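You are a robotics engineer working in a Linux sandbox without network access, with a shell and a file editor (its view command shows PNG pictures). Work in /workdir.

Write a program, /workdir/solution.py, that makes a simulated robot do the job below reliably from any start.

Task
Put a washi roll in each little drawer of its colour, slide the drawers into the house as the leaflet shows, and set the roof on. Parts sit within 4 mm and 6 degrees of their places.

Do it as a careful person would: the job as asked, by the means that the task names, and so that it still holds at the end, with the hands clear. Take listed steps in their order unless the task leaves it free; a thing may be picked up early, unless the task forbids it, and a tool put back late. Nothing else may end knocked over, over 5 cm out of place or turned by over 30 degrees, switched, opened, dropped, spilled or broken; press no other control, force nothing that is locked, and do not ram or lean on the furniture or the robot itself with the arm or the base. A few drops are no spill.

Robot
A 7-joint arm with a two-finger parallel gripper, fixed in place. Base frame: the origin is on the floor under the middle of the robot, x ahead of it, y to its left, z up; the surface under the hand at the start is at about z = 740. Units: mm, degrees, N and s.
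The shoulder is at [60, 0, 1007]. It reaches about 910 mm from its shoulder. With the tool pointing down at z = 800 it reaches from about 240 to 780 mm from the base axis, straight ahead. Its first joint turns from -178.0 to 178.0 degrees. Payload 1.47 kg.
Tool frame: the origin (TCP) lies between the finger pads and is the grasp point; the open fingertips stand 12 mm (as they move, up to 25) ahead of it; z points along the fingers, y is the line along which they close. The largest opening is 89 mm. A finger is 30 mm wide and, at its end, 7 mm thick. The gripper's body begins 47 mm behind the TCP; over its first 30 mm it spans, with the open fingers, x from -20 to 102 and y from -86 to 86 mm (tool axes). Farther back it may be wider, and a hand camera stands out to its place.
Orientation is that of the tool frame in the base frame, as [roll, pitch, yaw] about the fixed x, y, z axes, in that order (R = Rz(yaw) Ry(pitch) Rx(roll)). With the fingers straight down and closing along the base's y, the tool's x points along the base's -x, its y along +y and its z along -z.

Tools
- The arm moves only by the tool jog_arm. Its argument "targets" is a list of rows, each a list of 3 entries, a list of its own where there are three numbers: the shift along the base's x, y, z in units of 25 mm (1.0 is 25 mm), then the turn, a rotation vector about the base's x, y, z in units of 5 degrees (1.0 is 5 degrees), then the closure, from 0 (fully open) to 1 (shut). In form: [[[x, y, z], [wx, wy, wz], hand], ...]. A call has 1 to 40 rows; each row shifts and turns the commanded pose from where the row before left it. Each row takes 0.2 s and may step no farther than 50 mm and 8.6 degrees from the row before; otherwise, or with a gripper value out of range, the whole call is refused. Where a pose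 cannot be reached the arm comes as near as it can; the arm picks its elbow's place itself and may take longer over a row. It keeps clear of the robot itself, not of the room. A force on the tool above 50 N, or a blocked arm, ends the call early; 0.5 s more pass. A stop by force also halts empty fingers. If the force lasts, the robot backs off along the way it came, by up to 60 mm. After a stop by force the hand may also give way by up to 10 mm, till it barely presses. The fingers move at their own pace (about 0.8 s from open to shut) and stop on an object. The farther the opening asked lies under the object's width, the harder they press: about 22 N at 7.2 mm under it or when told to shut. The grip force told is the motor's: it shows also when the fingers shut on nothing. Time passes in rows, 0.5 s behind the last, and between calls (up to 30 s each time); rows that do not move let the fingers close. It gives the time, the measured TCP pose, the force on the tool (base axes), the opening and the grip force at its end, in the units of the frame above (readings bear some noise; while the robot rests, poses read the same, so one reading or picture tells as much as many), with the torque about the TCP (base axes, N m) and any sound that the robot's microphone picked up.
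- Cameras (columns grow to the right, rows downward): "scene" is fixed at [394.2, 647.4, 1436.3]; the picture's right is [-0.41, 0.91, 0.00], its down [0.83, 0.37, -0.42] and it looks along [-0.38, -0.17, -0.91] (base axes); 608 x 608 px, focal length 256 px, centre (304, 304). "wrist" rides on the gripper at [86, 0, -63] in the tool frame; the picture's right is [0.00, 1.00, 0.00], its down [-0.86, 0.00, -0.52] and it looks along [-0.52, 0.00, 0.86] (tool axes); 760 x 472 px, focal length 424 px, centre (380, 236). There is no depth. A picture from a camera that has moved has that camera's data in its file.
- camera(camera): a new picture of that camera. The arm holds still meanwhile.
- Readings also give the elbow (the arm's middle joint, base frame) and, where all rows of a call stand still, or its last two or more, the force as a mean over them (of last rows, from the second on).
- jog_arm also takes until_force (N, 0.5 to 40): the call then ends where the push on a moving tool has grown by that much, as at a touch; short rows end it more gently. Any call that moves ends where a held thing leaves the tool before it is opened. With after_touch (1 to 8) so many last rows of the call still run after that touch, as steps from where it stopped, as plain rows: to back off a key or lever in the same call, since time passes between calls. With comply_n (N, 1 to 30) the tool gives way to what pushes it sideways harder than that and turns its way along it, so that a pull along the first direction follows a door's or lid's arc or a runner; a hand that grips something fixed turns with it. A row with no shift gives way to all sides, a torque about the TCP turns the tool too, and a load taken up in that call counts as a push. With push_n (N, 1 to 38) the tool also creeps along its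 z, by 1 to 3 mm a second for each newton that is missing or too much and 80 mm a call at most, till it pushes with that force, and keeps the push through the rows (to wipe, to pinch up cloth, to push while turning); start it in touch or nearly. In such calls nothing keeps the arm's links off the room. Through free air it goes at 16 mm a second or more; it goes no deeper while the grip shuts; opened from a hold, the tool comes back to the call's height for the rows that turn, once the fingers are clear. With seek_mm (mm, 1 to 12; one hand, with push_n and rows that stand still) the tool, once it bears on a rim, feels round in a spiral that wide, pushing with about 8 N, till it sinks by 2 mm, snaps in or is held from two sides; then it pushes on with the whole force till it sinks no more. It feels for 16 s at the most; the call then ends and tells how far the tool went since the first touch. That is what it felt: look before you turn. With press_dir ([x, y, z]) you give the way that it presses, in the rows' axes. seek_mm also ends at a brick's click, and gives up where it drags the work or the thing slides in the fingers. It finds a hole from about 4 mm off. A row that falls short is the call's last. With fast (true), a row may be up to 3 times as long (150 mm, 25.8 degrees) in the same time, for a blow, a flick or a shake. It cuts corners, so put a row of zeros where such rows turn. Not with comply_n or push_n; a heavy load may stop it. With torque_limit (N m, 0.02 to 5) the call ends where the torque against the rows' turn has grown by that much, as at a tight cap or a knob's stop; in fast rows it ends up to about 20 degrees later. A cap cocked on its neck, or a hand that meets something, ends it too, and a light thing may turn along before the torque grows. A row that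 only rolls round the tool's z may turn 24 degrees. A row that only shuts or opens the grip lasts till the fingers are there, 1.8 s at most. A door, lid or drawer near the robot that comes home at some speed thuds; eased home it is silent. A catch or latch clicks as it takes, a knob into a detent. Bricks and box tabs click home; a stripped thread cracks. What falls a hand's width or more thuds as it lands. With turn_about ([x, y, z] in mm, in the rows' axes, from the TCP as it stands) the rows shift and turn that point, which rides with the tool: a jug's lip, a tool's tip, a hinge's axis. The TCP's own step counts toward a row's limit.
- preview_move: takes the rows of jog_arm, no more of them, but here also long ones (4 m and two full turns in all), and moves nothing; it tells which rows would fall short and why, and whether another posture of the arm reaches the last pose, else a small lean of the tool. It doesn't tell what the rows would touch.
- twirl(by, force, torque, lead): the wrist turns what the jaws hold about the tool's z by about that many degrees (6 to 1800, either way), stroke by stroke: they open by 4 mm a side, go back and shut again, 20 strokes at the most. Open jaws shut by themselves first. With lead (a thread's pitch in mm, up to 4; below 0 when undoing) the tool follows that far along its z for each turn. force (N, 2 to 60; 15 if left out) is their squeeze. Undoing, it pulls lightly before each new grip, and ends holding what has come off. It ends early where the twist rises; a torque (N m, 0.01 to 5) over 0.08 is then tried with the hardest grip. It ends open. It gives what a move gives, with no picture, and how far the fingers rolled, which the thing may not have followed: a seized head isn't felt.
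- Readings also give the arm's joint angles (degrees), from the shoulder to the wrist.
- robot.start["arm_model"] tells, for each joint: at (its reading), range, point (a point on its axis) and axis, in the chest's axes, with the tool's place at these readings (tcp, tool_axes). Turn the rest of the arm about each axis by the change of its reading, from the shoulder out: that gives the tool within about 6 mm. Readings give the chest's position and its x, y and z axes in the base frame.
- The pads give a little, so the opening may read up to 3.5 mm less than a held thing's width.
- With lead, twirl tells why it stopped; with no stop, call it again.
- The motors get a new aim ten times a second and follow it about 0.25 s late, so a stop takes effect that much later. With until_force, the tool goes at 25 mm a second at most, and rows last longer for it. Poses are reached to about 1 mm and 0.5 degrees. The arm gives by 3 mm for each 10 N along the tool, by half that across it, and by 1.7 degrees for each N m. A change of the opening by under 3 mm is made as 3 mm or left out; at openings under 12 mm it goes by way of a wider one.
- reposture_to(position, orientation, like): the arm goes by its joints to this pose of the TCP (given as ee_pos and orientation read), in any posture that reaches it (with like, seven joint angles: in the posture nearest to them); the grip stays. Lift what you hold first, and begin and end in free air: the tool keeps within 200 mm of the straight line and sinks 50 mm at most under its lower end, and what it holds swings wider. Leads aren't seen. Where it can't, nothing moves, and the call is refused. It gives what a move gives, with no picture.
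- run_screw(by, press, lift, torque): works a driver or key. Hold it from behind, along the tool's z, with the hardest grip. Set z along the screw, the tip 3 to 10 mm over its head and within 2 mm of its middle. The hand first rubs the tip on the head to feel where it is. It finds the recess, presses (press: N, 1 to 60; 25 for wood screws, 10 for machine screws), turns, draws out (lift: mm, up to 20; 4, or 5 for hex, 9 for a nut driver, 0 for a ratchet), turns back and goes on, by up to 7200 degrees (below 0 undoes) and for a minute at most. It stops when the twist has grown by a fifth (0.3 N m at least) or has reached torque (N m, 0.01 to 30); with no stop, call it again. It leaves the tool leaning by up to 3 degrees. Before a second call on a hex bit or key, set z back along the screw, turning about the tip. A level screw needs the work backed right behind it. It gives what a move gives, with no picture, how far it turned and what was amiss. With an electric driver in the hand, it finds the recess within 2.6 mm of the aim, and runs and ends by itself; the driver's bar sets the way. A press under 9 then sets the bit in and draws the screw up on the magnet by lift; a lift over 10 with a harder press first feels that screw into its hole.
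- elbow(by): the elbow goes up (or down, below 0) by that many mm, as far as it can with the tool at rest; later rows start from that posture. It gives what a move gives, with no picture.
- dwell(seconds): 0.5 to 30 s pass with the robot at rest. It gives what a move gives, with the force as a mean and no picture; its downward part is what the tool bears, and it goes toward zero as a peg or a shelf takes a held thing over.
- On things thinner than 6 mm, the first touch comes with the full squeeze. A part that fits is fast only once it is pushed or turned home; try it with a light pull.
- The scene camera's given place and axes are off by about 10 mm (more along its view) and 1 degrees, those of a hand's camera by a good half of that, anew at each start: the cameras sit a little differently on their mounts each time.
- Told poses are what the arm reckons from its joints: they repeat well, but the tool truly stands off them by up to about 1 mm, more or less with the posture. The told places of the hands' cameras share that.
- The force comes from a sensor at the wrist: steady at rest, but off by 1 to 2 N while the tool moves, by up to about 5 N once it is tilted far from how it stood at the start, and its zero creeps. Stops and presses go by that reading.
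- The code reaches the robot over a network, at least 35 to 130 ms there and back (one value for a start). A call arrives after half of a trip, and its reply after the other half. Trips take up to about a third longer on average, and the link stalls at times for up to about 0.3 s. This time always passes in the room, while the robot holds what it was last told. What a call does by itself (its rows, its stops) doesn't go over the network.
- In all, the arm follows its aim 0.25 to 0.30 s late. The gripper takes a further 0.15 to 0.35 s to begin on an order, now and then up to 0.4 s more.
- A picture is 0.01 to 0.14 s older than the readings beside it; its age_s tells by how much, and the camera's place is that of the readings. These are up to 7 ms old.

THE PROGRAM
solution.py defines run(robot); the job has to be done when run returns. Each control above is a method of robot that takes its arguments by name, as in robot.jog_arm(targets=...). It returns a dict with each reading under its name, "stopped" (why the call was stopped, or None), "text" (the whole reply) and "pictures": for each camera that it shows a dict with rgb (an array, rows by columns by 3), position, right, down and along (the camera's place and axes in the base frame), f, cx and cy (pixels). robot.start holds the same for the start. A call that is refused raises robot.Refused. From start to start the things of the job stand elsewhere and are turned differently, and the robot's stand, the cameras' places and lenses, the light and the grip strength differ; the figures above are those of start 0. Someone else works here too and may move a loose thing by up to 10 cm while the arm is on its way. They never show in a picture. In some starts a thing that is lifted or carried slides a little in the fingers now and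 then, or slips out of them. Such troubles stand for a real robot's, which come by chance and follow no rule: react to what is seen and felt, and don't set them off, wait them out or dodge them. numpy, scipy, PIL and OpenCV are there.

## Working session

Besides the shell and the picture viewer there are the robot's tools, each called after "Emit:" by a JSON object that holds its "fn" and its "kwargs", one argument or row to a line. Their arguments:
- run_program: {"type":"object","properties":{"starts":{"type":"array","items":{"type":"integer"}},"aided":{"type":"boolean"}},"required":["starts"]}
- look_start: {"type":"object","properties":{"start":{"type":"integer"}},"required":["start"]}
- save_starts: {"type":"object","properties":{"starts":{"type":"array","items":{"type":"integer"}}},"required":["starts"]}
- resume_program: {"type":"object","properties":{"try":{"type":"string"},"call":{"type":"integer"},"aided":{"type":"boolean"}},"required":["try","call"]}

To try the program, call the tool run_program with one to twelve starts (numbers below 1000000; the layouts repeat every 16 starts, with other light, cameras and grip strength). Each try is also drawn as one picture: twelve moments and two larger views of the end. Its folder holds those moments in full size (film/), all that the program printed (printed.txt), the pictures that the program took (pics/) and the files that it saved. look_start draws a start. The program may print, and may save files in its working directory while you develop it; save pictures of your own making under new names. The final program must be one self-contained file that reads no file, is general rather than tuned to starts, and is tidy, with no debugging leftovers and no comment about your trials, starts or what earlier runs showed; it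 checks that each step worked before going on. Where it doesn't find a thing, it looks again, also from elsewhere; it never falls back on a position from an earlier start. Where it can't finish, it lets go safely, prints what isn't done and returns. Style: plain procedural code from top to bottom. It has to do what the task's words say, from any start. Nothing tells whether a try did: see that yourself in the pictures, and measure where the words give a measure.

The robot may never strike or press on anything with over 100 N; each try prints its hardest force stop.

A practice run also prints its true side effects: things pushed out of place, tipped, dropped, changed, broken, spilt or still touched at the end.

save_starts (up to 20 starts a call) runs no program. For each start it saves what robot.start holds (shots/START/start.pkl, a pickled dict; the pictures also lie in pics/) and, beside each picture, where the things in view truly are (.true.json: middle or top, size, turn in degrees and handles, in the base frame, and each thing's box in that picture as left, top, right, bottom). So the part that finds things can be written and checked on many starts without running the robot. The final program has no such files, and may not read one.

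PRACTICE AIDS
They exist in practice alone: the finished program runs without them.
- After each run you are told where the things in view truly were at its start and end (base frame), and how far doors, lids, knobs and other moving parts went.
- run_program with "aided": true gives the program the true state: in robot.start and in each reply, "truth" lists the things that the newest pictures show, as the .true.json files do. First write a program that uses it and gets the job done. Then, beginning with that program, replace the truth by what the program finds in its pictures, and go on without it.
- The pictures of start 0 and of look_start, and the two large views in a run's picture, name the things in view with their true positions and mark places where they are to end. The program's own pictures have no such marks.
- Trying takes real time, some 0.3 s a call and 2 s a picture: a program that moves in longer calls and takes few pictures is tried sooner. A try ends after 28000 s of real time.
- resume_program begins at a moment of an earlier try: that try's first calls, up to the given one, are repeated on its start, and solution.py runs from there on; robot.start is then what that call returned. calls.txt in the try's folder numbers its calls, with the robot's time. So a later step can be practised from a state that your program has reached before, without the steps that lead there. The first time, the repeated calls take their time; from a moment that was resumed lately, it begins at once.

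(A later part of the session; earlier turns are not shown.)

```bash
cd /workdir/dev; cat p4_move.py p5_look.py
```

```text
# ---------------------------------------------------------------- moving the arm

CRUISE = 905.0  # the TCP's height at which the hand clears all parts
WIDEST = 88.8
DOWN = turn(180 * X)
LENS = np.array([86.4, 0.0, -62.6])  # the wrist camera's place and line of sight in the tool frame
SIGHT = np.array([-0.518, 0.0, 0.856])
TABLE_TOP = box(-1500, 1500, -1500, 1500, 600, TABLE)[None]
PALM = [box(-22, 22, -52, 52, -75, -47), box(-37, 37, -52, 52, -140, -75), box(-55, -25, -20, 20, -125, -75),
        box(68, 104, -18, 18, -90, -45), box(30, 85, -10, 10, -135, -85), box(-50, 50, -62, 62, -300, -140)]
# A finger's outline for pictures and for clearances: from and to how far behind the tip it is how thick.
FINGER_SEEN = ((0, 18, 7.7), (18, 45, 13.5), (45, 60, 28))
FINGER_FELT = ((0, 5, 10), (5, 12, 13.5), (12, 20, 17), (20, 45, 22), (45, 60, 28))
HALF_SIZE = {"roll": 15, "drawer": 33, "roof": 70}
EASY_POSTURE = np.array([-26.0, 18, 31, 90, -10, 73, 6])


def tips_ahead(opening):
    """How far the fingertips stand ahead of the TCP; they swing forward as they close."""
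    return np.sqrt(55 ** 2 - (opening / 2 - 9) ** 2) - 29.8


def finger_boxes(opening, shape=FINGER_SEEN):
    tip, pad = tips_ahead(opening), opening / 2
    finger = [box(-15, 15, pad, pad + thick, tip - end, tip - start) for start, end, thick in shape]
    finger.append(box(-15, 15, 0, pad + 42, -70, tip - 60))
    return np.array(finger + [turn(180 * Z) @ part for part in finger])


def hand_boxes(opening):
    return np.concatenate([PALM, finger_boxes(opening, FINGER_FELT)])


def gap(these, those):
    """The room between two sets of boxes, up to 50 mm; below zero they overlap."""
    apart = these[:, None, :3, 3] - those[None, :, :3, 3]
    sizes = [norm(boxes[:, :3, :3], axis=(1, 2)) for boxes in (these, those)]
    i, j = np.nonzero(norm(apart, axis=2) < sizes[0][:, None] + sizes[1] + 50)
    a, b = these[i, :3, :3].swapaxes(1, 2), those[j, :3, :3].swapaxes(1, 2)
    axes = np.concatenate([a, b, np.cross(a[:, :, None], b[:, None]).reshape(-1, 9, 3)], axis=1)
    axes /= norm(axes, axis=2, keepdims=True) + 1e-9
    extent = np.abs(axes @ np.concatenate([a, b], axis=1).swapaxes(1, 2)).sum(2)
    return (np.abs((axes * apart[i, j][:, None]).sum(2)) - extent).max(1).min(initial=50)


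def room(rig, pose, opening, *left_out):
    """The room that the hand, with what it holds, has from all other things at this pose."""
    held = borne_by(rig["things"], rig["hand"])
    load = inv(rig["hand"]["pose"]) @ boxes_but(held)
    return gap(pose @ np.concatenate([hand_boxes(opening), load]),
               np.concatenate([TABLE_TOP, boxes_but(rig["things"], *held, *left_out)]))


def reach_left(pose):
    """How much farther from the shoulder the wrist could be."""
    along = pose[:3, 2]
    flange = pose[:3, 3] - 247 * along - SHOULDER
    across = flange - (flange @ along) * along
    return 632 - norm(flange - 76 * across / norm(across))


def require(condition, trouble, *awkward):
    """Breaks off the step if a check has failed, and notes the things whose places are to blame."""
    if not condition:
        for thing in awkward:
            thing["faults"] += 1
        raise RuntimeError(trouble)


def name_of(thing):
    return thing["kind"] if thing["colour"] not in COLOURS else f"{thing['colour']} {thing['kind']}"


def load_of(rig):
    return next((thing for thing in rig["things"] if thing["parent"] is rig["hand"]), None)


def gripping(rig):
    return rig["reply"]["grasp_force"] > 0.7 and rig["reply"]["opening"] > 5


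def note(rig, reply):
    """Takes in the robot's readings. The arm stops up to half a millimetre off the pose that it was
    aimed at, so rows go on from that aim, unless the arm was stopped or fell short."""
    pose = shift(reply["ee_pos"])
    pose[:3, :3] = Rotation.from_euler("xyz", reply["orientation"], degrees=True).as_matrix()
    rig["reply"], rig["hand"]["pose"] = reply, pose
    if reply.get("stopped") or norm((pose - rig["aim"])[:3, 3]) > 3 or norm(turn_of(inv(pose) @ rig["aim"])) > 2:
        rig["aim"] = pose
    off = (rig["aim"] - pose)[:3, 3]
    rig["aim"] = shift(off.clip(-0.7, 0.7) - off) @ rig["aim"]
    follow(rig["things"])
    load = load_of(rig)
    if load and (not gripping(rig) or "left the tool" in str(reply["stopped"])):
        lose(load, rig["things"])
        require(False, f"the {name_of(load)} slipped out of the fingers")


def rows_through(rig, poses):
    return [[list((b - a)[:3, 3] / 25), list(turn_of(b @ inv(a)) / 5), rig["closure"]]
            for a, b in zip([rig["aim"]] + poses, poses)]


def part_way(start, goal, share):
    return shift(share * (goal - start)[:3, 3]) @ start @ turn(share * turn_of(inv(start) @ goal))


def straight(start, goal, step):
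    count = int(max(norm((goal - start)[:3, 3]), 5 * norm(turn_of(inv(start) @ goal))) / step) + 1
    return [part_way(start, goal, k / count) for k in range(1, count + 1)]


def pass_through(rig, poses, **limits):
    """Runs through the poses and comes to rest; false if the arm was stopped or fell short."""
    for first in range(0, len(poses), 37):
        part = poses[first:first + 37]
        reply = rig["robot"].jog_arm(targets=rows_through(rig, part + part[-1:] * 3), **limits)
        rig["aim"] = part[-1]
        note(rig, reply)
        if rig["reply"]["stopped"] or norm((rig["hand"]["pose"] - part[-1])[:3, 3]) > 6:
            return False
    return True


def glide(rig, *goals, step=20, **limits):
    """Moves on straight lines from goal to goal."""
    starts = (rig["aim"],) + goals
    return pass_through(rig, [pose for a, b in zip(starts, goals) for pose in straight(a, b, step)], **limits)


def set_fingers(rig, opening):
    closure = 1 - float(np.clip(opening / WIDEST, 0, 1))
    if closure != rig["closure"]:
        rig["closure"] = closure
        pass_through(rig, [rig["aim"]] * 2)


def arm_coordinates(pose):
    """Radius, bearing and height of the tool, the roll of the wrist, and the tool's tilt in its own axes."""
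    level = Rotation.from_matrix((pose @ DOWN)[:3, :3]).as_quat()
    yaw = np.degrees(2 * np.arctan2(level[2], level[3]))
    place = pose[:3, 3]
    return np.r_[radius(place), bearing(place), place[2], wrap(bearing(place) - yaw),
                 turn_of(DOWN @ turn(-yaw * Z) @ pose)[:2]]


def arm_pose(coordinates):
    """The pose at these coordinates, drawn in as far as it is out of reach."""
    r, angle, z, roll = coordinates[:4]
    pose = shift(polar(r, angle, z)) @ pointing_down(angle - roll) @ turn(np.r_[coordinates[4:], 0])
    while reach_left(pose) < 0 and r > 300:
        r -= 2
        pose[:3, 3] = polar(r, angle, z)
    return pose


def sweep(start, corners, step):
    """Closely spaced poses from the start along a line of arm coordinates."""
    poses = [start]
    for a, b in zip(corners, corners[1:]):
        change = b - a
        length = max(norm([change[0], np.radians(change[1]) * max(a[0], b[0]), change[2]]),
                     4 * (abs(change[1] - change[3]) + norm(change[4:])))
        for u in np.linspace(0, 1, int(np.ceil(length / step - 0.01)) + 1)[1:]:
            poses += straight(poses[-1], arm_pose(a + u * change), 42)
    return poses[1:] or [start]


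def over_table(rig, points, margin):
    """Which points lie so far within the part of the table that is known from the things on it."""
    return (points[..., :2] @ rig["table"][:, :2].T + rig["table"][:, 2]).max(-1) < -margin


def near_mast(points, limit):
    """Which points lie by the scene camera's mast, which stands to the left behind the arm."""
    return (bearing(points) > 100) & (radius(points) < limit)


def distance_from_above(points, boxes):
    """How far each point is from the nearest of the boxes, as seen from above."""
    distance = np.full(len(points), np.inf)
    for part in boxes:
        level = np.c_[points[:, :2], np.full(len(points), part[2, 3])]
        outside = (np.abs(at(inv(part), level)) - 1).clip(0) * norm(part[:3, :3], axis=0)
        distance = np.minimum(distance, norm(outside, axis=1))
    return distance


def free_lane(rig, start, end, margin):
    """The corners of a way for the load that stays over the table, keeps so far from the tall
    things, and passes over as few of the others as it can."""
    load, span = load_of(rig), np.arange(-900, 901, 15.0)
    points = np.array(np.meshgrid(span, span, TABLE)).reshape(3, -1).T
    points = np.vstack([end, start, points[over_table(rig, points, -150)]])
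    lying = [thing for thing in rig["things"] if thing["parent"] is None]
    tall, low = (distance_from_above(points, boxes_but(things, *left_out)) - HALF_SIZE[load["kind"]]
                 for things, left_out in ((rig["things"][:3], [load]), (lying, [])))
    risk = (1 + 15 * (1 - low / 18).clip(0, 1) + 100 * (1 - tall / margin).clip(0)
            + 4 * (1 - radius(points) / 420).clip(0) + 30 * near_mast(points, 435)
            + 5 * ~over_table(rig, points, -10) + 30 * ~over_table(rig, points, -35))
    tree = KDTree(points[:, :2])
    steps = tree.sparse_distance_matrix(tree, 36, output_type="coo_matrix")
    steps.data *= risk[steps.row] + risk[steps.col]
    onward, way = dijkstra(steps, indices=0, return_predecessors=True)[1], [1]
    while onward[way[-1]] >= 0:
        way.append(onward[way[-1]])
    return cv2.approxPolyDP(np.float32(points[way, :2]), 6, False)[1:-1, 0]


def climb(low, height, r):
    """The arm coordinates from one end of a route to where it sets out across the table: up to the height,
    then tilted little, so that the wrist doesn't flip as it rolls, and with r given, out to that radius."""
    high = np.r_[low[:2], height, low[3:]]
    upright = np.r_[r or low[0], high[1:4], low[4:] * min(1, 16 / (norm(low[4:]) + 1e-9))]
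    clear_of_mast = [np.r_[r, min(low[1], 95), height, np.clip(low[3], -150, 60), upright[4:]]] if r else []
    return [low, high, upright] + clear_of_mast


def routes(rig, goal):
    """Ways to the goal, the best first. A load goes low and slowly, so that it falls softly if it slips."""
    here, load = rig["hand"]["pose"], load_of(rig)
    step = 22 if load else 34
    start, end = arm_coordinates(here), arm_coordinates(goal)
    start[3] += 360 * round((rig["reply"]["joint angles"][6] - start[3]) / 360)
    rolls = sorted((roll for roll in end[3] + np.array([-360, 0, 360]) if abs(roll) < 192),
                   key=lambda roll: abs(roll - start[3]) + 20 * max(abs(roll) - 172, 0))
    if abs(rolls[0] - start[3]) < 25 and (norm((goal - here)[:3, 3]) < 130 or min(start[2], end[2]) > CRUISE):
        yield sweep(here, [start, np.r_[end[:3], rolls[0], end[4:]]], step)
    plans = [(CRUISE, (), r) for r in (None, 500, 420, 580)]
    if load and all(thing["pose"] is not None for thing in rig["things"][:3]):
        lanes = [free_lane(rig, here[:3, 3], goal[:3, 3], margin) for margin in (45, 85)] + [()]
        plans[:0] = [(TABLE + clear + start[2] - load["pose"][2, 3], way, None) for clear in (42, 58) for way in lanes]
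    for (height, way, r), roll in itertools.product(plans, rolls):
        out, back = (climb(low, height if load and height < CRUISE else max(low[2], height), r)
                     for low in (start, np.r_[end[:3], roll, end[4:]]))
        gone = np.cumsum(norm(np.diff([here[:2, 3], *way, goal[:2, 3]], axis=0), axis=1))
        between = [np.r_[radius(corner), bearing(corner), (out[-1] + (back[-1] - out[-1]) * length / gone[-1])[2:]]
                   for corner, length in zip(way, gone)]
        yield sweep(here, out + between + back[::-1], step)


def head_for(rig, goals, down, patience):
    """Goes to the first of the goals to which there is a way that is clear of all known things and
    that the arm can follow, and from which it can go so far down. Gives that goal's number, or None
    if the arm falls short or has turned down more ways than there is patience for."""
    here, opening = rig["hand"]["pose"], rig["reply"]["opening"]
    for number, goal in enumerate(goals):
        if reach_left(goal) < 0 or room(rig, goal, opening) < 1.5:
            continue
        margin = min(8, room(rig, here, opening) - 1, room(rig, goal, opening) - 1)
        limit = min(420, radius(here[:3, 3]) - 10, radius(goal[:3, 3]) - 10)
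        clear = (poses for poses in routes(rig, goal) if not near_mast(np.array(poses)[:, :3, 3], limit).any()
                 and all(room(rig, pose, opening) > margin for pose in poses))
        for poses in itertools.islice(clear, 10):
            outline = poses[::-(len(poses) // 39 + 1)][::-1] + [raised(goal, -down)]
            if "every row" in rig["robot"].preview_move(targets=rows_through(rig, outline))["text"]:
                arrived = pass_through(rig, poses)
                require(not rig["reply"]["stopped"], "the arm was stopped on its way")
                rig["aim"] = part_way(rig["aim"], rig["hand"]["pose"], 0.25)
                return number if arrived else None
            patience -= 1
            if patience < 0:
                return None
    return None


def straighten(rig, limit):
    """Takes the arm to an easy posture if its shoulder has flipped over, or if its elbow has swung
    more than so many mm to the left, where it meets the camera's mast."""
    angle = bearing(rig["hand"]["pose"][:3, 3])
    left = at(turn(-angle * Z), rig["reply"]["elbow"] - SHOULDER)[1]
    if left < limit and abs(rig["reply"]["joint angles"][2]) < 100:
        return
    angle = np.clip(angle, -95, 95)
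    parked = arm_pose([560, angle, 1000, 0, 0, 0])
    if head_for(rig, [parked], 0, 20) is None:
        glide(rig, raised(rig["hand"]["pose"], parked[2, 3] - rig["hand"]["pose"][2, 3]))
    note(rig, rig["robot"].reposture_to(position=list(parked[:3, 3]), orientation=[180, 0, float(angle)],
                                        like=list(EASY_POSTURE + angle * np.eye(7)[0])))


def travel(rig, *goals, down=0):
    """Heads for the first goal that can be reached, if need be from an easier posture."""
    for attempt in range(4):
        if attempt == 2:
            straighten(rig, 0)
        number = head_for(rig, goals, down, 25 if attempt < 2 else 150)
        if number is not None or not any(reach_left(goal) > 0 for goal in goals):
            return number
    return None


def aimed_at(target, yaw, pitch, distance):
    """The tool's pose from which the camera sees the target in the middle of its picture."""
    return shift(target) @ pointing_down(yaw, pitch) @ shift(-LENS - distance * SIGHT)


# ---------------------------------------------------------------- looking round

def take_view(rig):
    tool, picture = rig["hand"]["pose"], rig["robot"].camera(camera="wrist")["pictures"]["wrist"]
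    fingers = tool @ finger_boxes(rig["reply"]["opening"] + (3.5 if gripping(rig) else 0))
    return make_view(picture, tool @ rig.setdefault("camera", inv(tool) @ camera_pose(picture)), rig["mount"], fingers)


def look(rig):
    view = take_view(rig)
    update_things(view, rig["things"])
    return view


def overview(rig, angles, pitches, r=530):
    """Takes the camera high over the table to each bearing, and there to each pitch."""
    for k, angle in enumerate(dict.fromkeys(np.clip(angles, -110, 108))):
        for pitch in pitches[::(-1) ** k]:
            if travel(rig, aimed_at(polar(r, angle, 1160), angle, pitch, 0)) is not None:
                yield angle


def read_leaflet(rig):
    """Looks for the leaflet, faces it and reads which colour goes where."""
    leaflet = rig["leaflet"]
    for _ in overview(rig, bearing(middle(rig["house"])) + np.array([5, 30, -20, 55, -45]), (70, 56)):
        found = search(take_view(rig), leaflet, NO_BOXES, UNCALIBRATED)
        for r in (530, 470) if found else ():
            place = polar(r, bearing(middle(found)), 1160)
            ahead = middle(found) - place
            pitch = np.degrees(np.arctan2(norm(ahead[:2]), -ahead[2])) + 26
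            if travel(rig, aimed_at(place, bearing(place), pitch, 0)) is not None:
                view = take_view(rig)
                faced = search(view, leaflet, NO_BOXES, UNCALIBRATED)
                pattern = faced and faced["shown"] > 0.6 and read_pattern(view, faced)
                if pattern:
                    leaflet["pose"] = faced["pose"]
                    return pattern
    return None


def find_house(rig):
    start = bearing(rig["hand"]["pose"][:3, 3])
    for _ in overview(rig, start + np.array([0, 35, 70, -35, -70, -105, 105]), (22, 45)):
        found = search(take_view(rig), rig["house"], NO_BOXES, UNCALIBRATED)
        if found:
            rig["house"]["pose"] = found["pose"]
            return True
    return False


def calibrate(rig):
    """Finds how the camera sits on its mount, and which side of the house is its front, from
    pictures of the house taken from all round."""
    house, views = rig["house"], []
    centre = middle(house)
    for roll, first_pitch in ((150, -15), (90, 20), (30, -15), (-30, 30), (-90, -15), (-150, 10)):
        poses = [aimed_at(centre, bearing(centre) - roll, pitch, 240) for pitch in range(first_pitch, 45, 10)]
        if travel(rig, *poses) is not None:
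            views.append(take_view(rig))
    found = [one for view in views if (one := search(view, house, NO_BOXES, UNCALIBRATED))]
    if len(views) < 4 or not found:
        return False
    centre = np.median([middle(one) for one in found], axis=0)
    yaw = yaw_of(max(found, key=lambda t: t["support"])["pose"])
    guesses = [shift(*centre[:2], TABLE) @ turn((yaw + end) * Z) for end in (0, 180)]
    mount, pose, agreed = max((fit_mount(views, dict(house, pose=guess), rig["mount"]) for guess in guesses),
                              key=lambda result: np.mean(result[2]))
    if min(agreed) < 0.5 or np.mean(agreed) < 0.76:
        return False
    rig["mount"], rig["middle"] = mount, bearing(centre)
    house.update(pose=pose, distance=240)
    return True


def survey(rig, wanted):
    """Looks over the table, from ever new places, till all these things are found."""
    rounds = {530: (-38, 0, 35, 70), 440: (105, 55, 17, -20, -60, -100), 600: (-80, -50, -12, 23, 58)}
    for r, angles in rounds.items():
        for _ in overview(rig, rig["middle"] + np.array(angles), (45, 15), r):
            look(rig)
            if all(thing["pose"] is not None for thing in wanted):
                return True
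    return False


def look_at(rig, place, distance):
    """Checks the things round a place from this far off."""
    poses = [aimed_at(place, bearing(place) + roll, pitch, distance)
             for roll in (0, 60, -60, 120) for pitch in (15, 25, 5, 35)]
    if travel(rig, *poses) is not None:
        look(rig)


def look_for(rig, thing):
    """Whether the thing's place is known, if need be after looking round where it last was and then everywhere."""
    for distance in (330, 250, 430):
        if thing["pose"] is None and thing["last"] is not None:
            look_at(rig, np.r_[thing["last"][:2, 3], TABLE], distance)
    return thing["pose"] is not None or survey(rig, [thing])


def find(rig, thing):
    require(look_for(rig, thing), f"the {name_of(thing)} can't be found")


def learn_the_table(rig):
    """Finds the house, reads the leaflet, calibrates the camera and finds all the parts.
    The places where parts lie flat, and those between them, are kept for setting things aside."""
    things = rig["things"]
    if "middle" not in rig:
        require(find_house(rig), "the house can't be found")
        rig["pattern"] = rig["pattern"] or read_leaflet(rig)
        require(rig["pattern"], "the leaflet can't be read")
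        require(calibrate(rig), "the pictures of the house don't agree")
    require(survey(rig, things), "not all the parts can be found")
    flat = [t for t in things[3:] if lean_of(t["pose"]) < 6]
    rig["places"] = [(a["pose"] + b["pose"])[:3, 3] / 2 for a, b in itertools.combinations_with_replacement(flat, 2)
                     if a["kind"] == b["kind"]]
    rig["table"] = ConvexHull([t["pose"][:2, 3] for t in things]).equations
```

```bash
cd /workdir/dev; cat p3_find.py; cat dbg.py; cat q8.py; cat mk.py
```

```text
# ---------------------------------------------------------------- finding the parts

# The grid step and the yaws that a search tries.
SEARCH = {"roll": (3, [0]), "drawer": (4, range(0, 180, 12)), "roof": (6, range(0, 180, 8)),
          "house": (7, range(0, 180, 9)), "leaflet": (16, range(-130, -49, 5))}
# How far a fit may shift and turn a thing, along and about its own axes.
SPREAD = {"roll": (3, 3, 2, 8, 8, 0.01), "drawer": (3, 3, 2, 4, 4, 5), "roof": (4, 4, 2, 2, 2, 4),
          "house": (4, 4, 0.6, 0.1, 0.1, 3)}
UNCALIBRATED = (15, 15, 15, 1.5, 1.5, 5)


def coloured(view, colour):
    """A mask of the pixels that have this colour."""
    red, blue = (view["log"][..., k] - view["log"][..., 1] for k in (0, 2))
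    if colour == "teal":
        return red < -0.35
    if colour == "yellow":
        return (blue < -0.45) & (red < 0.5)
    if colour == "pink":
        return (red + blue > 0.2) & (red < 0.7)
    if colour == "red":
        return red > 0.7
    return (blue > -0.2) & (np.abs(red) < 0.12) & (view["rgb"][..., 2] > 140)


def share_of(view, colour, points):
    """The share of these points that have this colour in the picture."""
    return sample(coloured(view, colour).astype(np.float32), pixels(view, points)).mean()


def boxes_but(things, *left_out):
    return np.concatenate([NO_BOXES] + [boxes_of(t) for t in things
                                        if t["pose"] is not None and all(t is not other for other in left_out)])


def outline_scores(view, thing, places, yaws, margin):
    """How well the thing's outline stands out when it is set upright at each place and yaw."""
    rows = EDGES[thing["kind"], thing["colour"]]
    rows = rows[rows[:, 4].any(1)][::2]
    outward = rows[:, 2] + rows[:, 3] - 0.5 * rows[:, 1]
    outward *= margin / norm(outward, axis=1, keepdims=True)
    scores = []
    for yaw in yaws:
        spin = turn(yaw * Z)
        points, face, beyond, out = (at(spin, v) for v in (rows[:, 0], rows[:, 2], rows[:, 3], outward))
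        eye = view["pose"][:3, 3] - places
        outline = (eye @ face.T > (points * face).sum(1)) & (eye @ beyond.T < (points * beyond).sum(1))
        which, row = np.nonzero(outline)
        inside, outside = (pixels(view, places[which] + points[row] + k * out[row]) for k in (-1, 1))
        shown = in_picture(view, inside) & in_picture(view, outside)
        contrast = ((sample(view["log"], inside) - sample(view["log"], outside)) * rows[row, 4]).sum(1)
        scores.append(np.bincount(which, shown * np.clip(contrast / 0.22 - 0.15, 0, 1), len(places))
                      / np.bincount(which, shown + 0.25, len(places)).clip(1))
    return np.array(scores)


def places_to_try(view, thing, others, step):
    """Places on the table where the picture has the thing's colour and no known thing hides it."""
    eye, level = view["pose"][:3, 3], TABLE + (0 if thing["kind"] in ("house", "leaflet") else 5)
    span = np.arange(-560, 561, step)
    places = np.array(np.meshgrid(eye[0] + span, eye[1] + span, level)).reshape(3, -1).T
    places = places[np.abs(radius(places) - 550) < 400]
    probes = places + {"roll": 12, "drawer": 15, "roof": 35, "house": 95, "leaflet": 20}[thing["kind"]] * Z
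    mask = coloured(view, thing["colour"]).astype(np.float32)
    width, share = {"roll": (25, 0.02), "drawer": (15, 0.3), "leaflet": (41, 0.05)}.get(thing["kind"], (21, 0.8))
    keep = sample(cv2.blur(mask, (width, width)), pixels(view, probes)) > share
    if thing["kind"] == "roll":
        ring = probes[:, None] + circle(12, 0)[::4]
        keep = sample(mask, pixels(view, ring)).mean(1) > 0.45
    return places[keep][in_sight(view, probes[keep], others)]


def best_fit(view, thing, others, spread=None):
    """A fit from the thing's pose; where that fits poorly, one that reaches farther or starts leaning."""
    spread = spread or SPREAD[thing["kind"]]
    if spread == UNCALIBRATED:
        return fit(view, thing, others, spread, (24, 20, 16, 12, 9, 7, 5, 3, 2))
    best = fit(view, thing, others, spread)
    if best["support"] < 0.7:
        best = max(best, fit(view, thing, others, spread, (16, 12, 9, 7, 5, 3, 2, 1.5)), key=lambda t: t["support"])
    lean = {"roll": 18, "drawer": 10}.get(thing["kind"])
    if lean and best["support"] < 0.85 and best["shown"] > 0.3:
        top = shift(2 * MIDDLE[thing["kind"]])
        upright = shift(at(best["pose"], top[:3, 3])) @ turn(yaw_of(best["pose"]) * Z)
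        for axis in (X, Y, -X, -Y):
            trial = fit(view, dict(thing, pose=upright @ turn(lean * axis) @ inv(top)), others, spread)
            best = trial if trial["support"] > best["support"] + 0.03 else best
    return best


def search(view, thing, others, spread=None):
    """The best place for such a thing in the picture, or None."""
    step, yaws = SEARCH[thing["kind"]]
    yaws = np.array(yaws) + (bearing(view["pose"][:3, 3]) if thing["kind"] == "leaflet" else 0)
    places = places_to_try(view, thing, others, step)
    if len(places) == 0:
        return None
    scores = outline_scores(view, thing, places, yaws, 0.8 * step)
    for _ in range(6 if thing["kind"] == "house" else 3):
        yaw, place = np.unravel_index(scores.argmax(), scores.shape)
        if scores[yaw, place] < 0.3:
            return None
        near = places[place] + np.array(list(itertools.product(range(-3, 4), range(-3, 4), [0]))) * step / 3
        finer = yaws[yaw] + np.ptp(yaws) / len(yaws) * np.linspace(-1, 1, 7)
        k, n = np.unravel_index(outline_scores(view, thing, near, finer, 0.45 * step).argmax(), (7, 49))
        found = max((best_fit(view, dict(thing, pose=shift(near[n]) @ turn((finer[k] + end) * Z)), others, spread)
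                     for end in ((0, 180) if thing["kind"] == "house" else (0,))), key=lambda t: t["support"])
        if found["support"] > 0.65 and found["shown"] > (0.35 if thing["kind"] == "leaflet" else 0.5):
            return found
        scores[:, norm(places - places[place], axis=1) < 5 * step] = 0
    return None


def knob_contrast(view, pose, others):
    """How much a knob stands out at this end of a drawer, or None if its place is hidden."""
    spots = [at(pose, [[x + dx, y, 13] for dx in (-3, -1, 1, 3) for y in (-34, -32, -30)]) for x in (0, -13, 13)]
    if not in_sight(view, spots[0], np.concatenate([pose @ BOXES["drawer"][:1], others])).all():
        return None
    knob, left, right = (sample(view["rgb"], pixels(view, points)) for points in spots)
    wooden = np.mean((knob[:, 0] > 1.08 * knob[:, 1]) & (knob[:, 1] > 1.1 * knob[:, 2]) & (knob[:, 1] < 2 * knob[:, 2]))
    return wooden * min(norm(knob - side.mean(0), axis=1).mean() for side in (left, right))


def face_knob_forward(view, drawer, others):
    """Weighs up which end has the knob, and turns the drawer's pose round if it is the other."""
    weight = (150 / norm(middle(drawer) - view["pose"][:3, 3])) ** 2
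    for sign, end in ((1, np.eye(4)), (-1, turn(180 * Z))):
        contrast = knob_contrast(view, drawer["pose"] @ end, others)
        if contrast is not None:
            drawer["knob"] += sign * weight * (min(contrast, 40) - 14)
    if drawer["knob"] < 0:
        drawer["pose"], drawer["knob"] = drawer["pose"] @ turn(180 * Z), -drawer["knob"]


def still_there(view, thing, others):
    """Whether the thing's colour shows where it was last seen."""
    kind = thing["kind"]
    probes = at(thing["pose"], circle({"roll": 12.5}.get(kind, 16), {"house": 95}.get(kind, 2 * MIDDLE[kind][2])))
    probes = probes[in_sight(view, probes, others)]
    return len(probes) < 16 or share_of(view, thing["colour"], probes) > 0.7


def follow(things):
    """Moves the things that are held or lie in others along with what bears them."""
    for thing in things:
        if thing["parent"] is not None:
            thing["pose"] = None if thing["parent"]["pose"] is None else thing["parent"]["pose"] @ thing["seat"]


def borne_by(things, bearer):
    direct = [thing for thing in things if thing["parent"] is bearer]
    return direct + [thing for one in direct for thing in borne_by(things, one)]


def attach(thing, parent, pose):
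    thing.update(pose=pose, parent=parent, seat=None if parent is None else inv(parent["pose"]) @ pose)


def lose(thing, things):
    thing.update(last=thing["pose"], pose=None, parent=None, seen=False)
    follow(things)


def missing(things, kind, colour):
    return [thing for thing in things if (thing["kind"], thing["colour"]) == (kind, colour)
            and thing["pose"] is None and thing["parent"] is None]


def colour_at(view, points):
    """The colour that most of these points have in the picture, or None."""
    shares = [share_of(view, colour, points) for colour in COLOURS]
    return COLOURS[np.argmax(shares)] if max(shares) > 0.5 else None


def look_into(view, drawer, things, others):
    """Checks whether a roll lies flat in the drawer, going by its white core."""
    walls, known = np.concatenate([drawer["pose"] @ WALLS, others]), borne_by(things, drawer)
    if not in_sight(view, at(drawer["pose"], circle(11, 17)), walls).all():
        return
    cores = (fit(view, dict(drawer, kind="core", pose=drawer["pose"] @ shift(x, y, 2)), walls, (3, 3, 0.7, 2, 2, 0.01))
             for x in (0, -3, 3) for y in (0, -3.5, 3.5, -7, 7))
    core = next((core for core in cores if core["support"] > 0.6), None)
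    if core:
        for roll in known or missing(things, "roll", colour_at(view, at(core["pose"], circle(12.7, 15))))[:1]:
            attach(roll, drawer, core["pose"])
            roll["seen"] = True
    elif known and norm(middle(drawer) - view["pose"][:3, 3]) < 230:
        lose(known[0], things)


def check_thing(view, thing, things):
    """Measures a thing anew if the picture shows it well, or counts it as lost if it is gone."""
    others = boxes_but(things, thing, *[t for t in borne_by(things, thing) if t["kind"] == "roll"])
    agreed, shown = support(view, thing, others)
    distance = norm(middle(thing) - view["pose"][:3, 3])
    if shown < 0.3 or distance > 600:
        return
    if agreed > 0.6 and (shown < 0.5 or distance > 1.4 * thing["distance"]):
        thing["seen"] = True
        return
    fitted = best_fit(view, thing, others)
    if fitted["support"] > 0.62 and fitted["shown"] > 0.3:
        thing.update(pose=fitted["pose"], seen=True, distance=distance)
        follow(things)
    elif not still_there(view, thing, others) or (shown > 0.6 and distance < 250):
        lose(thing, things)


def seek_missing(view, things, kind, colour):
    """Searches the picture for the things of this sort whose places aren't known."""
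    while wanted := missing(things, kind, colour):
        found = search(view, wanted[0], boxes_but(things))
        if found is None or any(t["pose"] is not None and norm(middle(t) - middle(found)) < 22 for t in things):
            return
        thing = min(wanted, key=lambda t: 1e3 if t["last"] is None else norm(t["last"][:3, 3] - middle(found)))
        if thing["last"] is not None and thing["last"][:3, 1] @ found["pose"][:3, 1] < 0:
            found["pose"] = found["pose"] @ turn(180 * Z)
        thing.update(pose=found["pose"], seen=True, knob=0.0, distance=norm(middle(found) - view["pose"][:3, 3]))
        follow(things)


def update_things(view, things):
    """Checks all loose things that the picture should show, and looks for those that are missing."""
    for thing in things[1:]:
        thing["seen"] = False
        if thing["parent"] is None and thing["pose"] is not None:
            check_thing(view, thing, things)
    for kind, colour in dict.fromkeys((t["kind"], t["colour"]) for t in things[1:]):
        seek_missing(view, things, kind, colour)
    for drawer in [t for t in things if t["kind"] == "drawer" and t["seen"]]:
        others = boxes_but(things, drawer, *borne_by(things, drawer))
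        face_knob_forward(view, drawer, others)
        if borne_by(things, drawer) or any(missing(things, "roll", colour) for colour in COLOURS):
            look_into(view, drawer, things, others)
    follow(things)


def read_pattern(view, leaflet):
    """The drawers' colours in the leaflet's picture of the finished house, by row from the bottom
    and by column from the left, or None if they don't come out as three of each colour."""
    cells = list(itertools.product(range(3), range(3)))
    patches = at(leaflet["pose"] @ SHEET,
                 [[[-64.5 + 29.5 * column + dx, 40.5 + 14.7 * row - 5.6 * column - 0.19 * dx + dy, 0]
                   for dx in (-10, -8, -6, 6, 8, 10) for dy in (-3, 0, 3)] for row, column in cells])
    shades = np.median(sample(view["log"], pixels(view, patches)), axis=1)
    keys = (shades - shades.mean(0)) @ np.transpose([TINT[colour] for colour in COLOURS])
    clear = keys.max(1).min() > 0.1 and in_sight(view, patches.reshape(-1, 3), NO_BOXES).all()
    if clear and list(np.bincount(keys.argmax(1))) == [3, 3, 3]:
        return {cell: COLOURS[k] for cell, k in zip(cells, keys.argmax(1))}
    return None


def list_things():
    """A record for each thing: its pose (None while unknown) and its last known one, what bears it and
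    its seat there, whether the newest picture showed it and from how far it was measured, how sure the
    knob's end is, how often its place made a step fail, and how often it was set aside."""
    names = [("leaflet", "cream"), ("house", "cream"), ("roof", "red")]
    names += [(kind, colour) for kind in ("drawer", "roll") for colour in COLOURS for _ in range(3)]
    return [{"kind": kind, "colour": colour, "pose": None, "last": None, "parent": None, "seat": None,
             "seen": False, "distance": np.inf, "knob": 0.0, "faults": 0, "moves": 0} for kind, colour in names]




# ======== DEBUG
import pickle, sys, time
_n = [0]; _log = []
_take_view, _update, _note = take_view, update_things, note
_rig = {}
def take_view(rig):
    v = _take_view(rig)
    r = _rig["r"]; f = sys._getframe(1); names = []
    while f and f.f_code.co_name != "run" and len(names) < 4: names.append(f"{f.f_code.co_name}:{f.f_lineno}"); f = f.f_back
    p = dict(r["pictures"]["wrist"]); p["rgb"] = cv2.imencode(".png", p["rgb"])[1]
    ix = {id(t): k for k, t in enumerate(rig["things"])}
    snap = lambda: [dict(t, parent=None if t["parent"] is None else ix.get(id(t["parent"]), -1)) for t in rig["things"]]
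    _log.append(dict(pic=p, tool=rig["hand"]["pose"], mount=rig["mount"], told=v["told"], fingers=v["fingers"], where=names, truth=r.get("truth"), before=snap(), rig={k: rig[k] for k in ("closure", "width") if k in rig},
                     clock=rig["reply"]["clock"], opening=rig["reply"]["opening"], force=rig["reply"]["force"], joints=rig["reply"]["joint angles"]))
    _rig["snap"] = snap
    return v
def update_things(view, things):
    _update(view, things); _log[-1]["after"] = _rig["snap"]()
_events = []
def note(rig, reply):
    _note(rig, reply)
    if reply.get("stopped") and not (sys._getframe(3).f_code.co_name == "glide" and sys._getframe(5).f_code.co_name in ("lower_roof", "put_down", "run") and "force on" in reply["stopped"]):
        f = sys._getframe(2); names = []
        while f and len(names) < 2:
            if f.f_code.co_name not in ("glide", "g", "pass_through"): names.append(f"{f.f_code.co_name}:{f.f_lineno}")
            f = f.f_back
        print("STOP", len(_log), reply["stopped"][15:50], reply["force"], *names)
_require = require
def require(condition, trouble, *a):
    if not condition: print(f"[{len(_log)}]", end=" ")
    _require(condition, trouble, *a)
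def _trace(name, text):
    f = globals()[name]
    def g(*a, **k):
        n = len(_log); r = f(*a, **k); t = text(r, *a)
        if t: open("trace.txt", "a").write(f"{n}-{len(_log)} {name} {t}\n")
        return r
    globals()[name] = g
_trace("fill", lambda r, rig, d, roll: f"{d['colour']} {roll['seat'][:3, 3].round(1)}")
_trace("slide_in", lambda r, rig, d, cell: f"{d['colour']} {cell}")
_trace("enter", lambda r, rig, *a: f"{r} {rig['house']['pose'][:3, 3].round(1)} {yaw_of(rig['house']['pose']):.1f}")
_pass = pass_through
def pass_through(rig, poses, **kw):
    j = rig["reply"]["joint angles"]; r = _pass(rig, poses, **kw)
    if not r and not rig["reply"]["stopped"]:
        open("trace.txt", "a").write(f"{len(_log)} SHORT {sys._getframe(1).f_code.co_name} {j} {arm_coordinates(poses[0]).round()} -> {arm_coordinates(poses[-1]).round()} at {arm_coordinates(rig['hand']['pose']).round()} {rig['reply']['joint angles']} {rig['reply']['text'][:330]!r}\n")
    return r
_glide = glide
def glide(rig, *goals, **kw):
    r = _glide(rig, *goals, **kw); f = sys._getframe(1)
    if f.f_code.co_name == "move":
        g = f.f_locals; o = f.f_back.f_locals; S = sill_of(rig, o["cell"]); P = inv(S) @ g["drawer"]["pose"]; G = entering(*g["stages"][-1]); p = [0, 25 - max(g["stages"][-1][0], 0), 0]
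        open("trace.txt", "a").write(f"   {g['stages'][-1]} dz {(g['sill'] - S)[2, 3]:.2f} err {(at(P, p) - at(G, p)).round(1)} {turn_of(inv(G) @ P).round(1)} f {(S[:3, :3].T @ (rig['reply']['mean force'] - g['zero'])).round(1)}\n")
    return r
_trace("house_stands", lambda r, rig, w: f"{r} {w} " + ("None" if rig['house']['pose'] is None else f"{rig['house']['pose'][:3, 3].round(1)} {yaw_of(rig['house']['pose']):.1f}"))
_trace("stands_out", lambda r, rig, cell: f"{cell} {r}")
_straighten = straighten
def straighten(rig, limit):
    j = rig['reply']['joint angles']; t = rig['reply']['clock']; _straighten(rig, limit)
    if t != rig['reply']['clock']: open("trace.txt", "a").write(f"{len(_log)} straighten {limit} {load_of(rig) is not None} {np.round(j[:3])} {np.round(rig['reply']['joint angles'][:3])}\n")
_trace("lower_roof", lambda r, rig, p: f"{r}")
_trace("shift_house", lambda r, rig: f"{rig['house']['pose'][:3, 3].round(1)} {yaw_of(rig['house']['pose']):.1f}")
_trace("put_down", lambda r, rig, t: name_of(t))
_trace("lose", lambda r, t, things: f"{name_of(t)} {t['last'] is not None and t['last'][:3, 3].round()}")
_trace("set_roof", lambda r, rig: f"{rig['roof']['seat'] is not None and rig['roof']['seat'][:3, 3].round(1)}")
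_run = run
class _Robot:
    def __init__(s, r): s.r = r; s.start = r.start
    def __getattr__(s, k): return getattr(s.r, k)
    def camera(s, **kw):
        _rig["r"] = s.r.camera(**kw); return _rig["r"]
    def preview_move(s, **kw):
        r = s.r.preview_move(**kw)
        if "every row" not in r["text"]:
            g = sys._getframe(1).f_locals
            if "goal" not in g: return r
            open("previews.txt", "a").write(f"{len(_log)} {arm_coordinates(g['rig']['hand']['pose']).round()} {g['rig']['reply']['joint angles']} -> {arm_coordinates(g['goal']).round()} n={len(kw['targets'])} {r['text'][:400]}\n")
        return r
def run(robot):
    t0 = time.time(); np.set_printoptions(suppress=True, linewidth=200)
    try: _run(_Robot(robot))
    except Exception:
        import traceback; print("CRASH", "".join(traceback.format_exc().split("During handling")[-1].splitlines(True)[-7:]))
    finally:
        pickle.dump(_log, open("log.pkl", "wb")); print("pictures", len(_log), "real", round(time.time() - t0))
from v import *
import re
def seat_fit(view,d,hand,opening,others):
    spread=np.array(HELD['drawer']); squeeze=np.diag([min(opening,42)/42,1,1,1]); model=dict(d,pose=d['pose']@squeeze)
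    held=fit(view,model,others,spread*K)
    if held['support']<0.8:
        tool=hand@shift(0,0,15)
        trials=[fit(view,dict(model,pose=tool@turn(a*Y)@inv(tool)@model['pose']),others,4*spread) for a in (-12,-9,-6,-3,3,6,9,12)]
        trials.append(fit(view,model,others,6*spread,(24,18,12,9,7,5,3,2,1.5)))
        slid=max(trials,key=lambda t:t['support']); held=slid if slid['support']>held['support']+0.03 else held
    return held['pose']@inv(squeeze),held['support']
K=1
def heldof(T): return [t for t in T if t['kind']=='drawer' and t['parent'] is not None and 'kind' not in t['parent']][0]
if __name__=='__main__':
  for run in sys.argv[1:]:
    L=load(run); tr=open(sorted(glob.glob(f'/workdir/runs/*{run}'))[-1]+'/trace.txt').read().split('\n'); out=[]
    for n,line in enumerate(tr):
        m=re.match(r'(\d+)-(\d+) enter (\w+)',line)
        if not m or m[1]==m[2]: continue
        i=int(m[1]); l=L[i]; T=state(l,'before'); d=heldof(T); H=boxes_of(T[1])
        l0=L[i-1]; d0=heldof(state(l0))
        P0,s0=seat_fit(view_of(l0),d0,l0['tool'],l0['opening'],l0['tool']@inv(l['tool'])@H); P0=inv(d0['pose'])@P0
        P,s=seat_fit(view_of(l),d,l['tool'],l['opening'],H); P=inv(d['pose'])@P
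        out.append(f"{i}:[{turn_of(P0)[0]:.1f}]{turn_of(P)[0]:.1f},{at(P,[0,12,0])[2]:.1f}({s:.1f})")
    print(run[-3:],' '.join(out),flush=True)
"""mk.py RUN PIC [body.py]: writes x_res.py that restores the state at that picture; prints the call number"""
from v import *; import base64, zlib
run,i=sys.argv[1],int(sys.argv[2]); L=load(run); l=L[i]; d=sorted(glob.glob(f'/workdir/runs/*{run}'))[-1]
calls=[int(x.split()[0]) for x in open(d+'/calls.txt') if x.strip().endswith('camera')]
import os; L0=load(os.environ.get('BASE',run)); k=max(n for n,x in enumerate(L0) if len(x['where'])>1 and x['where'][1].startswith('survey') and any('learn_the' in w for w in x['where'])); T=state(L0[k])
if 'BASE' in os.environ: calls=calls[-len(L):]
flat=[t for t in T[3:] if lean_of(t['pose'])<6]
S=dict(things=l.get('after',l['before']),mount=l['mount'],camera=inv(l['tool'])@l['told'],middle=bearing(middle(T[1])),
  places=[(a["pose"]+b["pose"])[:3,3]/2 for a,b in itertools.combinations_with_replacement(flat,2) if a["kind"]==b["kind"]],
  table=ConvexHull([t["pose"][:2,3] for t in T]).equations,opening=l['opening'],extra=l.get('rig',{}))
open('x_res.py','w').write(f'''
def restore(robot):
    import base64, zlib, pickle
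    S = pickle.loads(zlib.decompress(base64.b64decode({base64.b64encode(zlib.compress(pickle.dumps(S)))!r})))
    things = S.pop("things"); hand = {{}}
    for t in things: t["parent"] = None if t["parent"] is None else hand if t["parent"] < 0 else things[t["parent"]]
    rig = {{"robot": robot, "things": things, "leaflet": things[0], "house": things[1], "roof": things[2], "hand": hand, "aim": np.eye(4), "begun": None, "cells": {{}},
           "pattern": {{(r, c): dict(t="teal", y="yellow", p="pink")[row[c]] for r, row in enumerate(("typ", "ypt", "pty")) for c in range(3)}}}}
    for t in things: t.setdefault("faults", 0)
    extra = S.pop("extra"); opening = S.pop("opening"); rig.update(S); load = load_of(rig)
    rig["width"] = load and dict(roll=30, roof=57.2, drawer=42 if opening < 45 else 50)[load["kind"]]
    rig["closure"] = 1 - (rig["width"] - SQUEEZE[load["kind"]] if load else opening) / WIDEST
    rig.update(extra)
    for t in things:
        if t["kind"] == "drawer" and t["parent"] is things[1]:
            cell = min(rig["pattern"], key=lambda c: norm((inv(sill_of(rig, c)) @ t["pose"])[[0, 2], 3]))
            if (inv(sill_of(rig, cell)) @ t["pose"])[1, 3] > 22.7: rig["cells"][cell] = t
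            else: rig["begun"] = t, cell
    note(rig, robot.jog_arm(targets=[[[0, 0, 0], [0, 0, 0], rig["closure"]]] * 2))
    return rig
'''+(open(sys.argv[3]).read() if len(sys.argv)>3 else '''
def run(robot):
    work(restore(robot))
'''))
print(d.split('/')[-1],'call',calls[i])
```

```bash
cd /workdir/dev; cat v.py; cat q9.py q10.py; ls /workdir/runs | tail -30; for s in 108 109 111 112; do echo == $s; grep -n -B12 -A6 "enter" /workdir/runs/039_start$s/trace.txt | tail -60 | cut -c1-150 | head -5; done
```

```text
"""v.py RUN [list | i j k ... | a-b] [sc=] [nc=] [crop=x0,y0,x1,y1]"""
from data import *; import sys
from sol import *
np.set_printoptions(linewidth=200,suppress=True,precision=1)
def load(run):
    d=sorted(glob.glob(f'/workdir/runs/*{run}'))[-1]; return pickle.load(open(d+'/log.pkl','rb'))
def view_of(l):
    return make_view(dict(l['pic'],rgb=cv2.imdecode(l['pic']['rgb'],1)),l['told'] if 'told' in l else camera_pose(l['pic']),l['mount'],l.get('fingers',l['tool']@finger_boxes(l['opening']+3.5)))
def state(l,key='after'):
    T=[dict(t) for t in l.get(key,l['before'])]; hand={'pose':l['tool']}
    for t in T: t['parent']=None if t['parent'] is None else hand if t['parent']<0 else T[t['parent']]
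    return T
def overlay(l,sc=1,marks=True):
    v=view_of(l); im=cv2.resize(cv2.imdecode(l['pic']['rgb'],1),None,fx=sc,fy=sc,interpolation=cv2.INTER_CUBIC if sc>=1 else cv2.INTER_AREA); T=state(l)
    for t in T:
        if t['pose'] is None or not marks: continue
        o=boxes_but(T,t,*borne_by(T,t))
        if t['kind']=='roll' and t['parent'] is not None and t['parent'].get('kind')=='drawer': t=dict(t,kind='core'); o=t['parent']['pose']@WALLS
        P,n,off,f=match_edges(v,t,o,2)
        for uv,oo,ff in zip(pixels(v,P),off,f):
            cv2.circle(im,tuple(np.round(((uv+.5)*sc-.5)*8).astype(int)),7,(0,255,0) if ff and abs(oo)<0.8 else (255,0,255),-1,cv2.LINE_AA,3)
    return im
if __name__=='__main__':
    L=load(sys.argv[1]); opt=dict(a.split('=') for a in sys.argv[2:] if '=' in a); ids=[]
    for a in sys.argv[2:]:
        if '=' in a or a=='list': continue
        ids+=range(int(a.split('-')[0]),min(len(L),int(a.split('-')[1])+1)) if '-' in a else [int(a)]
    if 'list' in sys.argv:
        for i in ids or range(len(L)):
            l=L[i]; print(i,l['clock'],'<'.join(l['where']),arm_coordinates(l['tool']).round().astype(int),'o',l['opening'],'f',l['force'])
    else:
        sc=float(opt.get('sc',0.6)); ims=[]
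        for i in ids:
            im=overlay(L[i],sc,opt.get('marks','1')=='1')
            if 'crop' in opt: x0,y0,x1,y1=(int(int(c)*sc) for c in opt['crop'].split(',')); im=im[y0:y1,x0:x1].copy()
            cv2.putText(im,str(i)+' '+([w for w in L[i]['where'][1:] if w[:2]!='g:']+['-'])[0].split(':')[0],(4,16),0,0.55,(255,0,0),2); ims.append(im)
        save('t.png',ims,min(len(ims),int(opt.get('nc',3))))
from v import *
PAT={(r,c):dict(t="teal",y="yellow",p="pink")[row[c]] for r,row in enumerate(("typ","ypt","pty")) for c in range(3)}
ims=[]
for run,i,cell in (('039_start108',143,(2,0)),('039_start109',117,(1,2)),('039_start111',89,(0,2)),('039_start112',98,(0,0))):
    L=load(run); v=view_of(L[i]); h=state(L[i+1],'before')[1]; S=sill_of({'house':h},cell); depths=np.arange(-3,55,2.)
    strips=[[[[x,-out,side*z] for x in (-18,-15,-12,-9,9,12,15,18) for z in (0.7,1.5,2.5)] for out in depths] for side in (1,-1)]
    mask=coloured(v,PAT[cell]).astype(np.float32); a,b=sample(mask,pixels(v,at(S,strips))).mean(2); print((10*(a-b)).round().astype(int))
    im=cv2.imdecode(L[i]['pic']['rgb'],1); c=pixels(v,at(S,[0,-15,5])).astype(int); k=3
    crop=lambda x:cv2.resize(x[c[1]-70:c[1]+70,c[0]-60:c[0]+60],None,fx=k,fy=k,interpolation=cv2.INTER_CUBIC)
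    A=crop(im)
    for out in (0,30,40):
        for x in (-21,21): cv2.circle(A,tuple(((pixels(v,at(S,[x,-out,0]))-c+[60,70])*k).astype(int)),3,(0,255,0),-1)
    ims.append(np.vstack([A,crop(np.dstack([np.uint8(mask*255)]*3))]))
save('t.png',ims,4)
from q8 import *
for run,i in (('039_start109',114),('039_start109',115),('039_start109',116),('039_start108',140),('039_start108',141),('039_start108',142)):
    L=load(run); l=L[i]; T=state(l,'before'); d=heldof(T); H=boxes_of(state(L[i+1],'before')[1]); v=view_of(l); sq=np.diag([min(l['opening'],42)/42,1,1,1]); R=[]
    for a in range(-12,13,4):
        for dz in (-4,-2,0,2):
            for dy in (-3,0,3):
                p=d['pose']@shift(0,-22+dy,10+dz)@turn(a*X)@shift(0,22,-10)
                f=fit(v,dict(d,pose=p@sq),H,2*np.array(HELD['drawer'])); P=inv(d['pose'])@f['pose']@inv(sq)
                R.append((round(f['support'],2),turn_of(P).round(1),at(P,[0,-22,10])-[0,-22,10],round(at(P,[0,12,0])[2],1)))
    R.sort(key=lambda r:-r[0]); print(i,l['opening'],turn_of(inv(DOWN@turn(90*Z))@inv(d['seat'])).round(),at(d['seat'],[0,-22,10])); [print('  ',*r) for r in R[:40:8]]
029_start83
029_start85
030_start77
031_start100
031_start101
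031_start102
031_start103
031_start104
031_start105
031_start106
031_start107
031_start96
031_start97
031_start98
031_start99
032_start98
033_start98
034_start98
035_start98
036_start74
037_start96
038_start96
039_start108
039_start109
039_start110
039_start111
039_start112
039_start113
039_start114
039_start115
== 108
54-   (2, 0, 8) dz -0.60 err [ 0.4 -0.5 -0.4] [-0.2 -0.2  0.1] f [ 0.3 -0.2 -0.1]
55-   (2, 0, 8) dz -1.20 err [ 0.4 -0.5 -0.4] [-0.2 -0.2  0.1] f [ 0.3 -0.3 -0.1]
56-   (2, 0, 8) dz -1.80 err [ 0.7 -0.7 -1.1] [-0.   0.1 -0. ] f [ 0.  -0.6  1.4]
57-   (13, 0, 0) dz -1.50 err [ 0.1  0.4 -1.1] [-0.1  0.1 -0.1] f [-0.3 -0.4  1.1]
58-   (20.0,) dz -1.79 err [ 0.1 -0.1 -1. ] [-0.   0.1 -1.2] f [-0.  -1.3  2.4]
== 109
27-   (2, 0, 8) dz -0.60 err [-0.4  0.2 -0.6] [-0.3  0.2  0.2] f [-0.7  0.1  1.4]
28-   (13, 0, 0) dz -1.09 err [ 0.2  0.4 -1.5] [0.1 0.2 0.1] f [-0.  -0.1  0.1]
29-   (20.0,) dz -1.32 err [-0.9  0.6 -1.5] [ 0.1  0.1 -1.1] f [-0.  -0.4  0.3]
30:96-98 enter True [184.5 488.6 740.9] 60.4
31-91-98 slide_in pink (0, 2)
== 111
7-51-56 fill pink [-0.9  0.7  2. ]
8-61-61 lose teal drawer [ 75. 547. 738.]
9-57-63 fill teal [-0.6 -1.   2.5]
10-64-69 fill yellow [-0.4 -0.1  2.3]
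11-71-72 house_stands True 25 [402.9 455.9 738.6] -162.1
== 112
6-46-51 fill yellow [-0.4  0.   2.4]
7-52-57 fill pink [ 0.2 -0.5  2.2]
8-58-63 fill yellow [-0.1  0.3  2.3]
9-64-69 fill teal [0.6 0.4 2.4]
10-73-75 put_down roof
```

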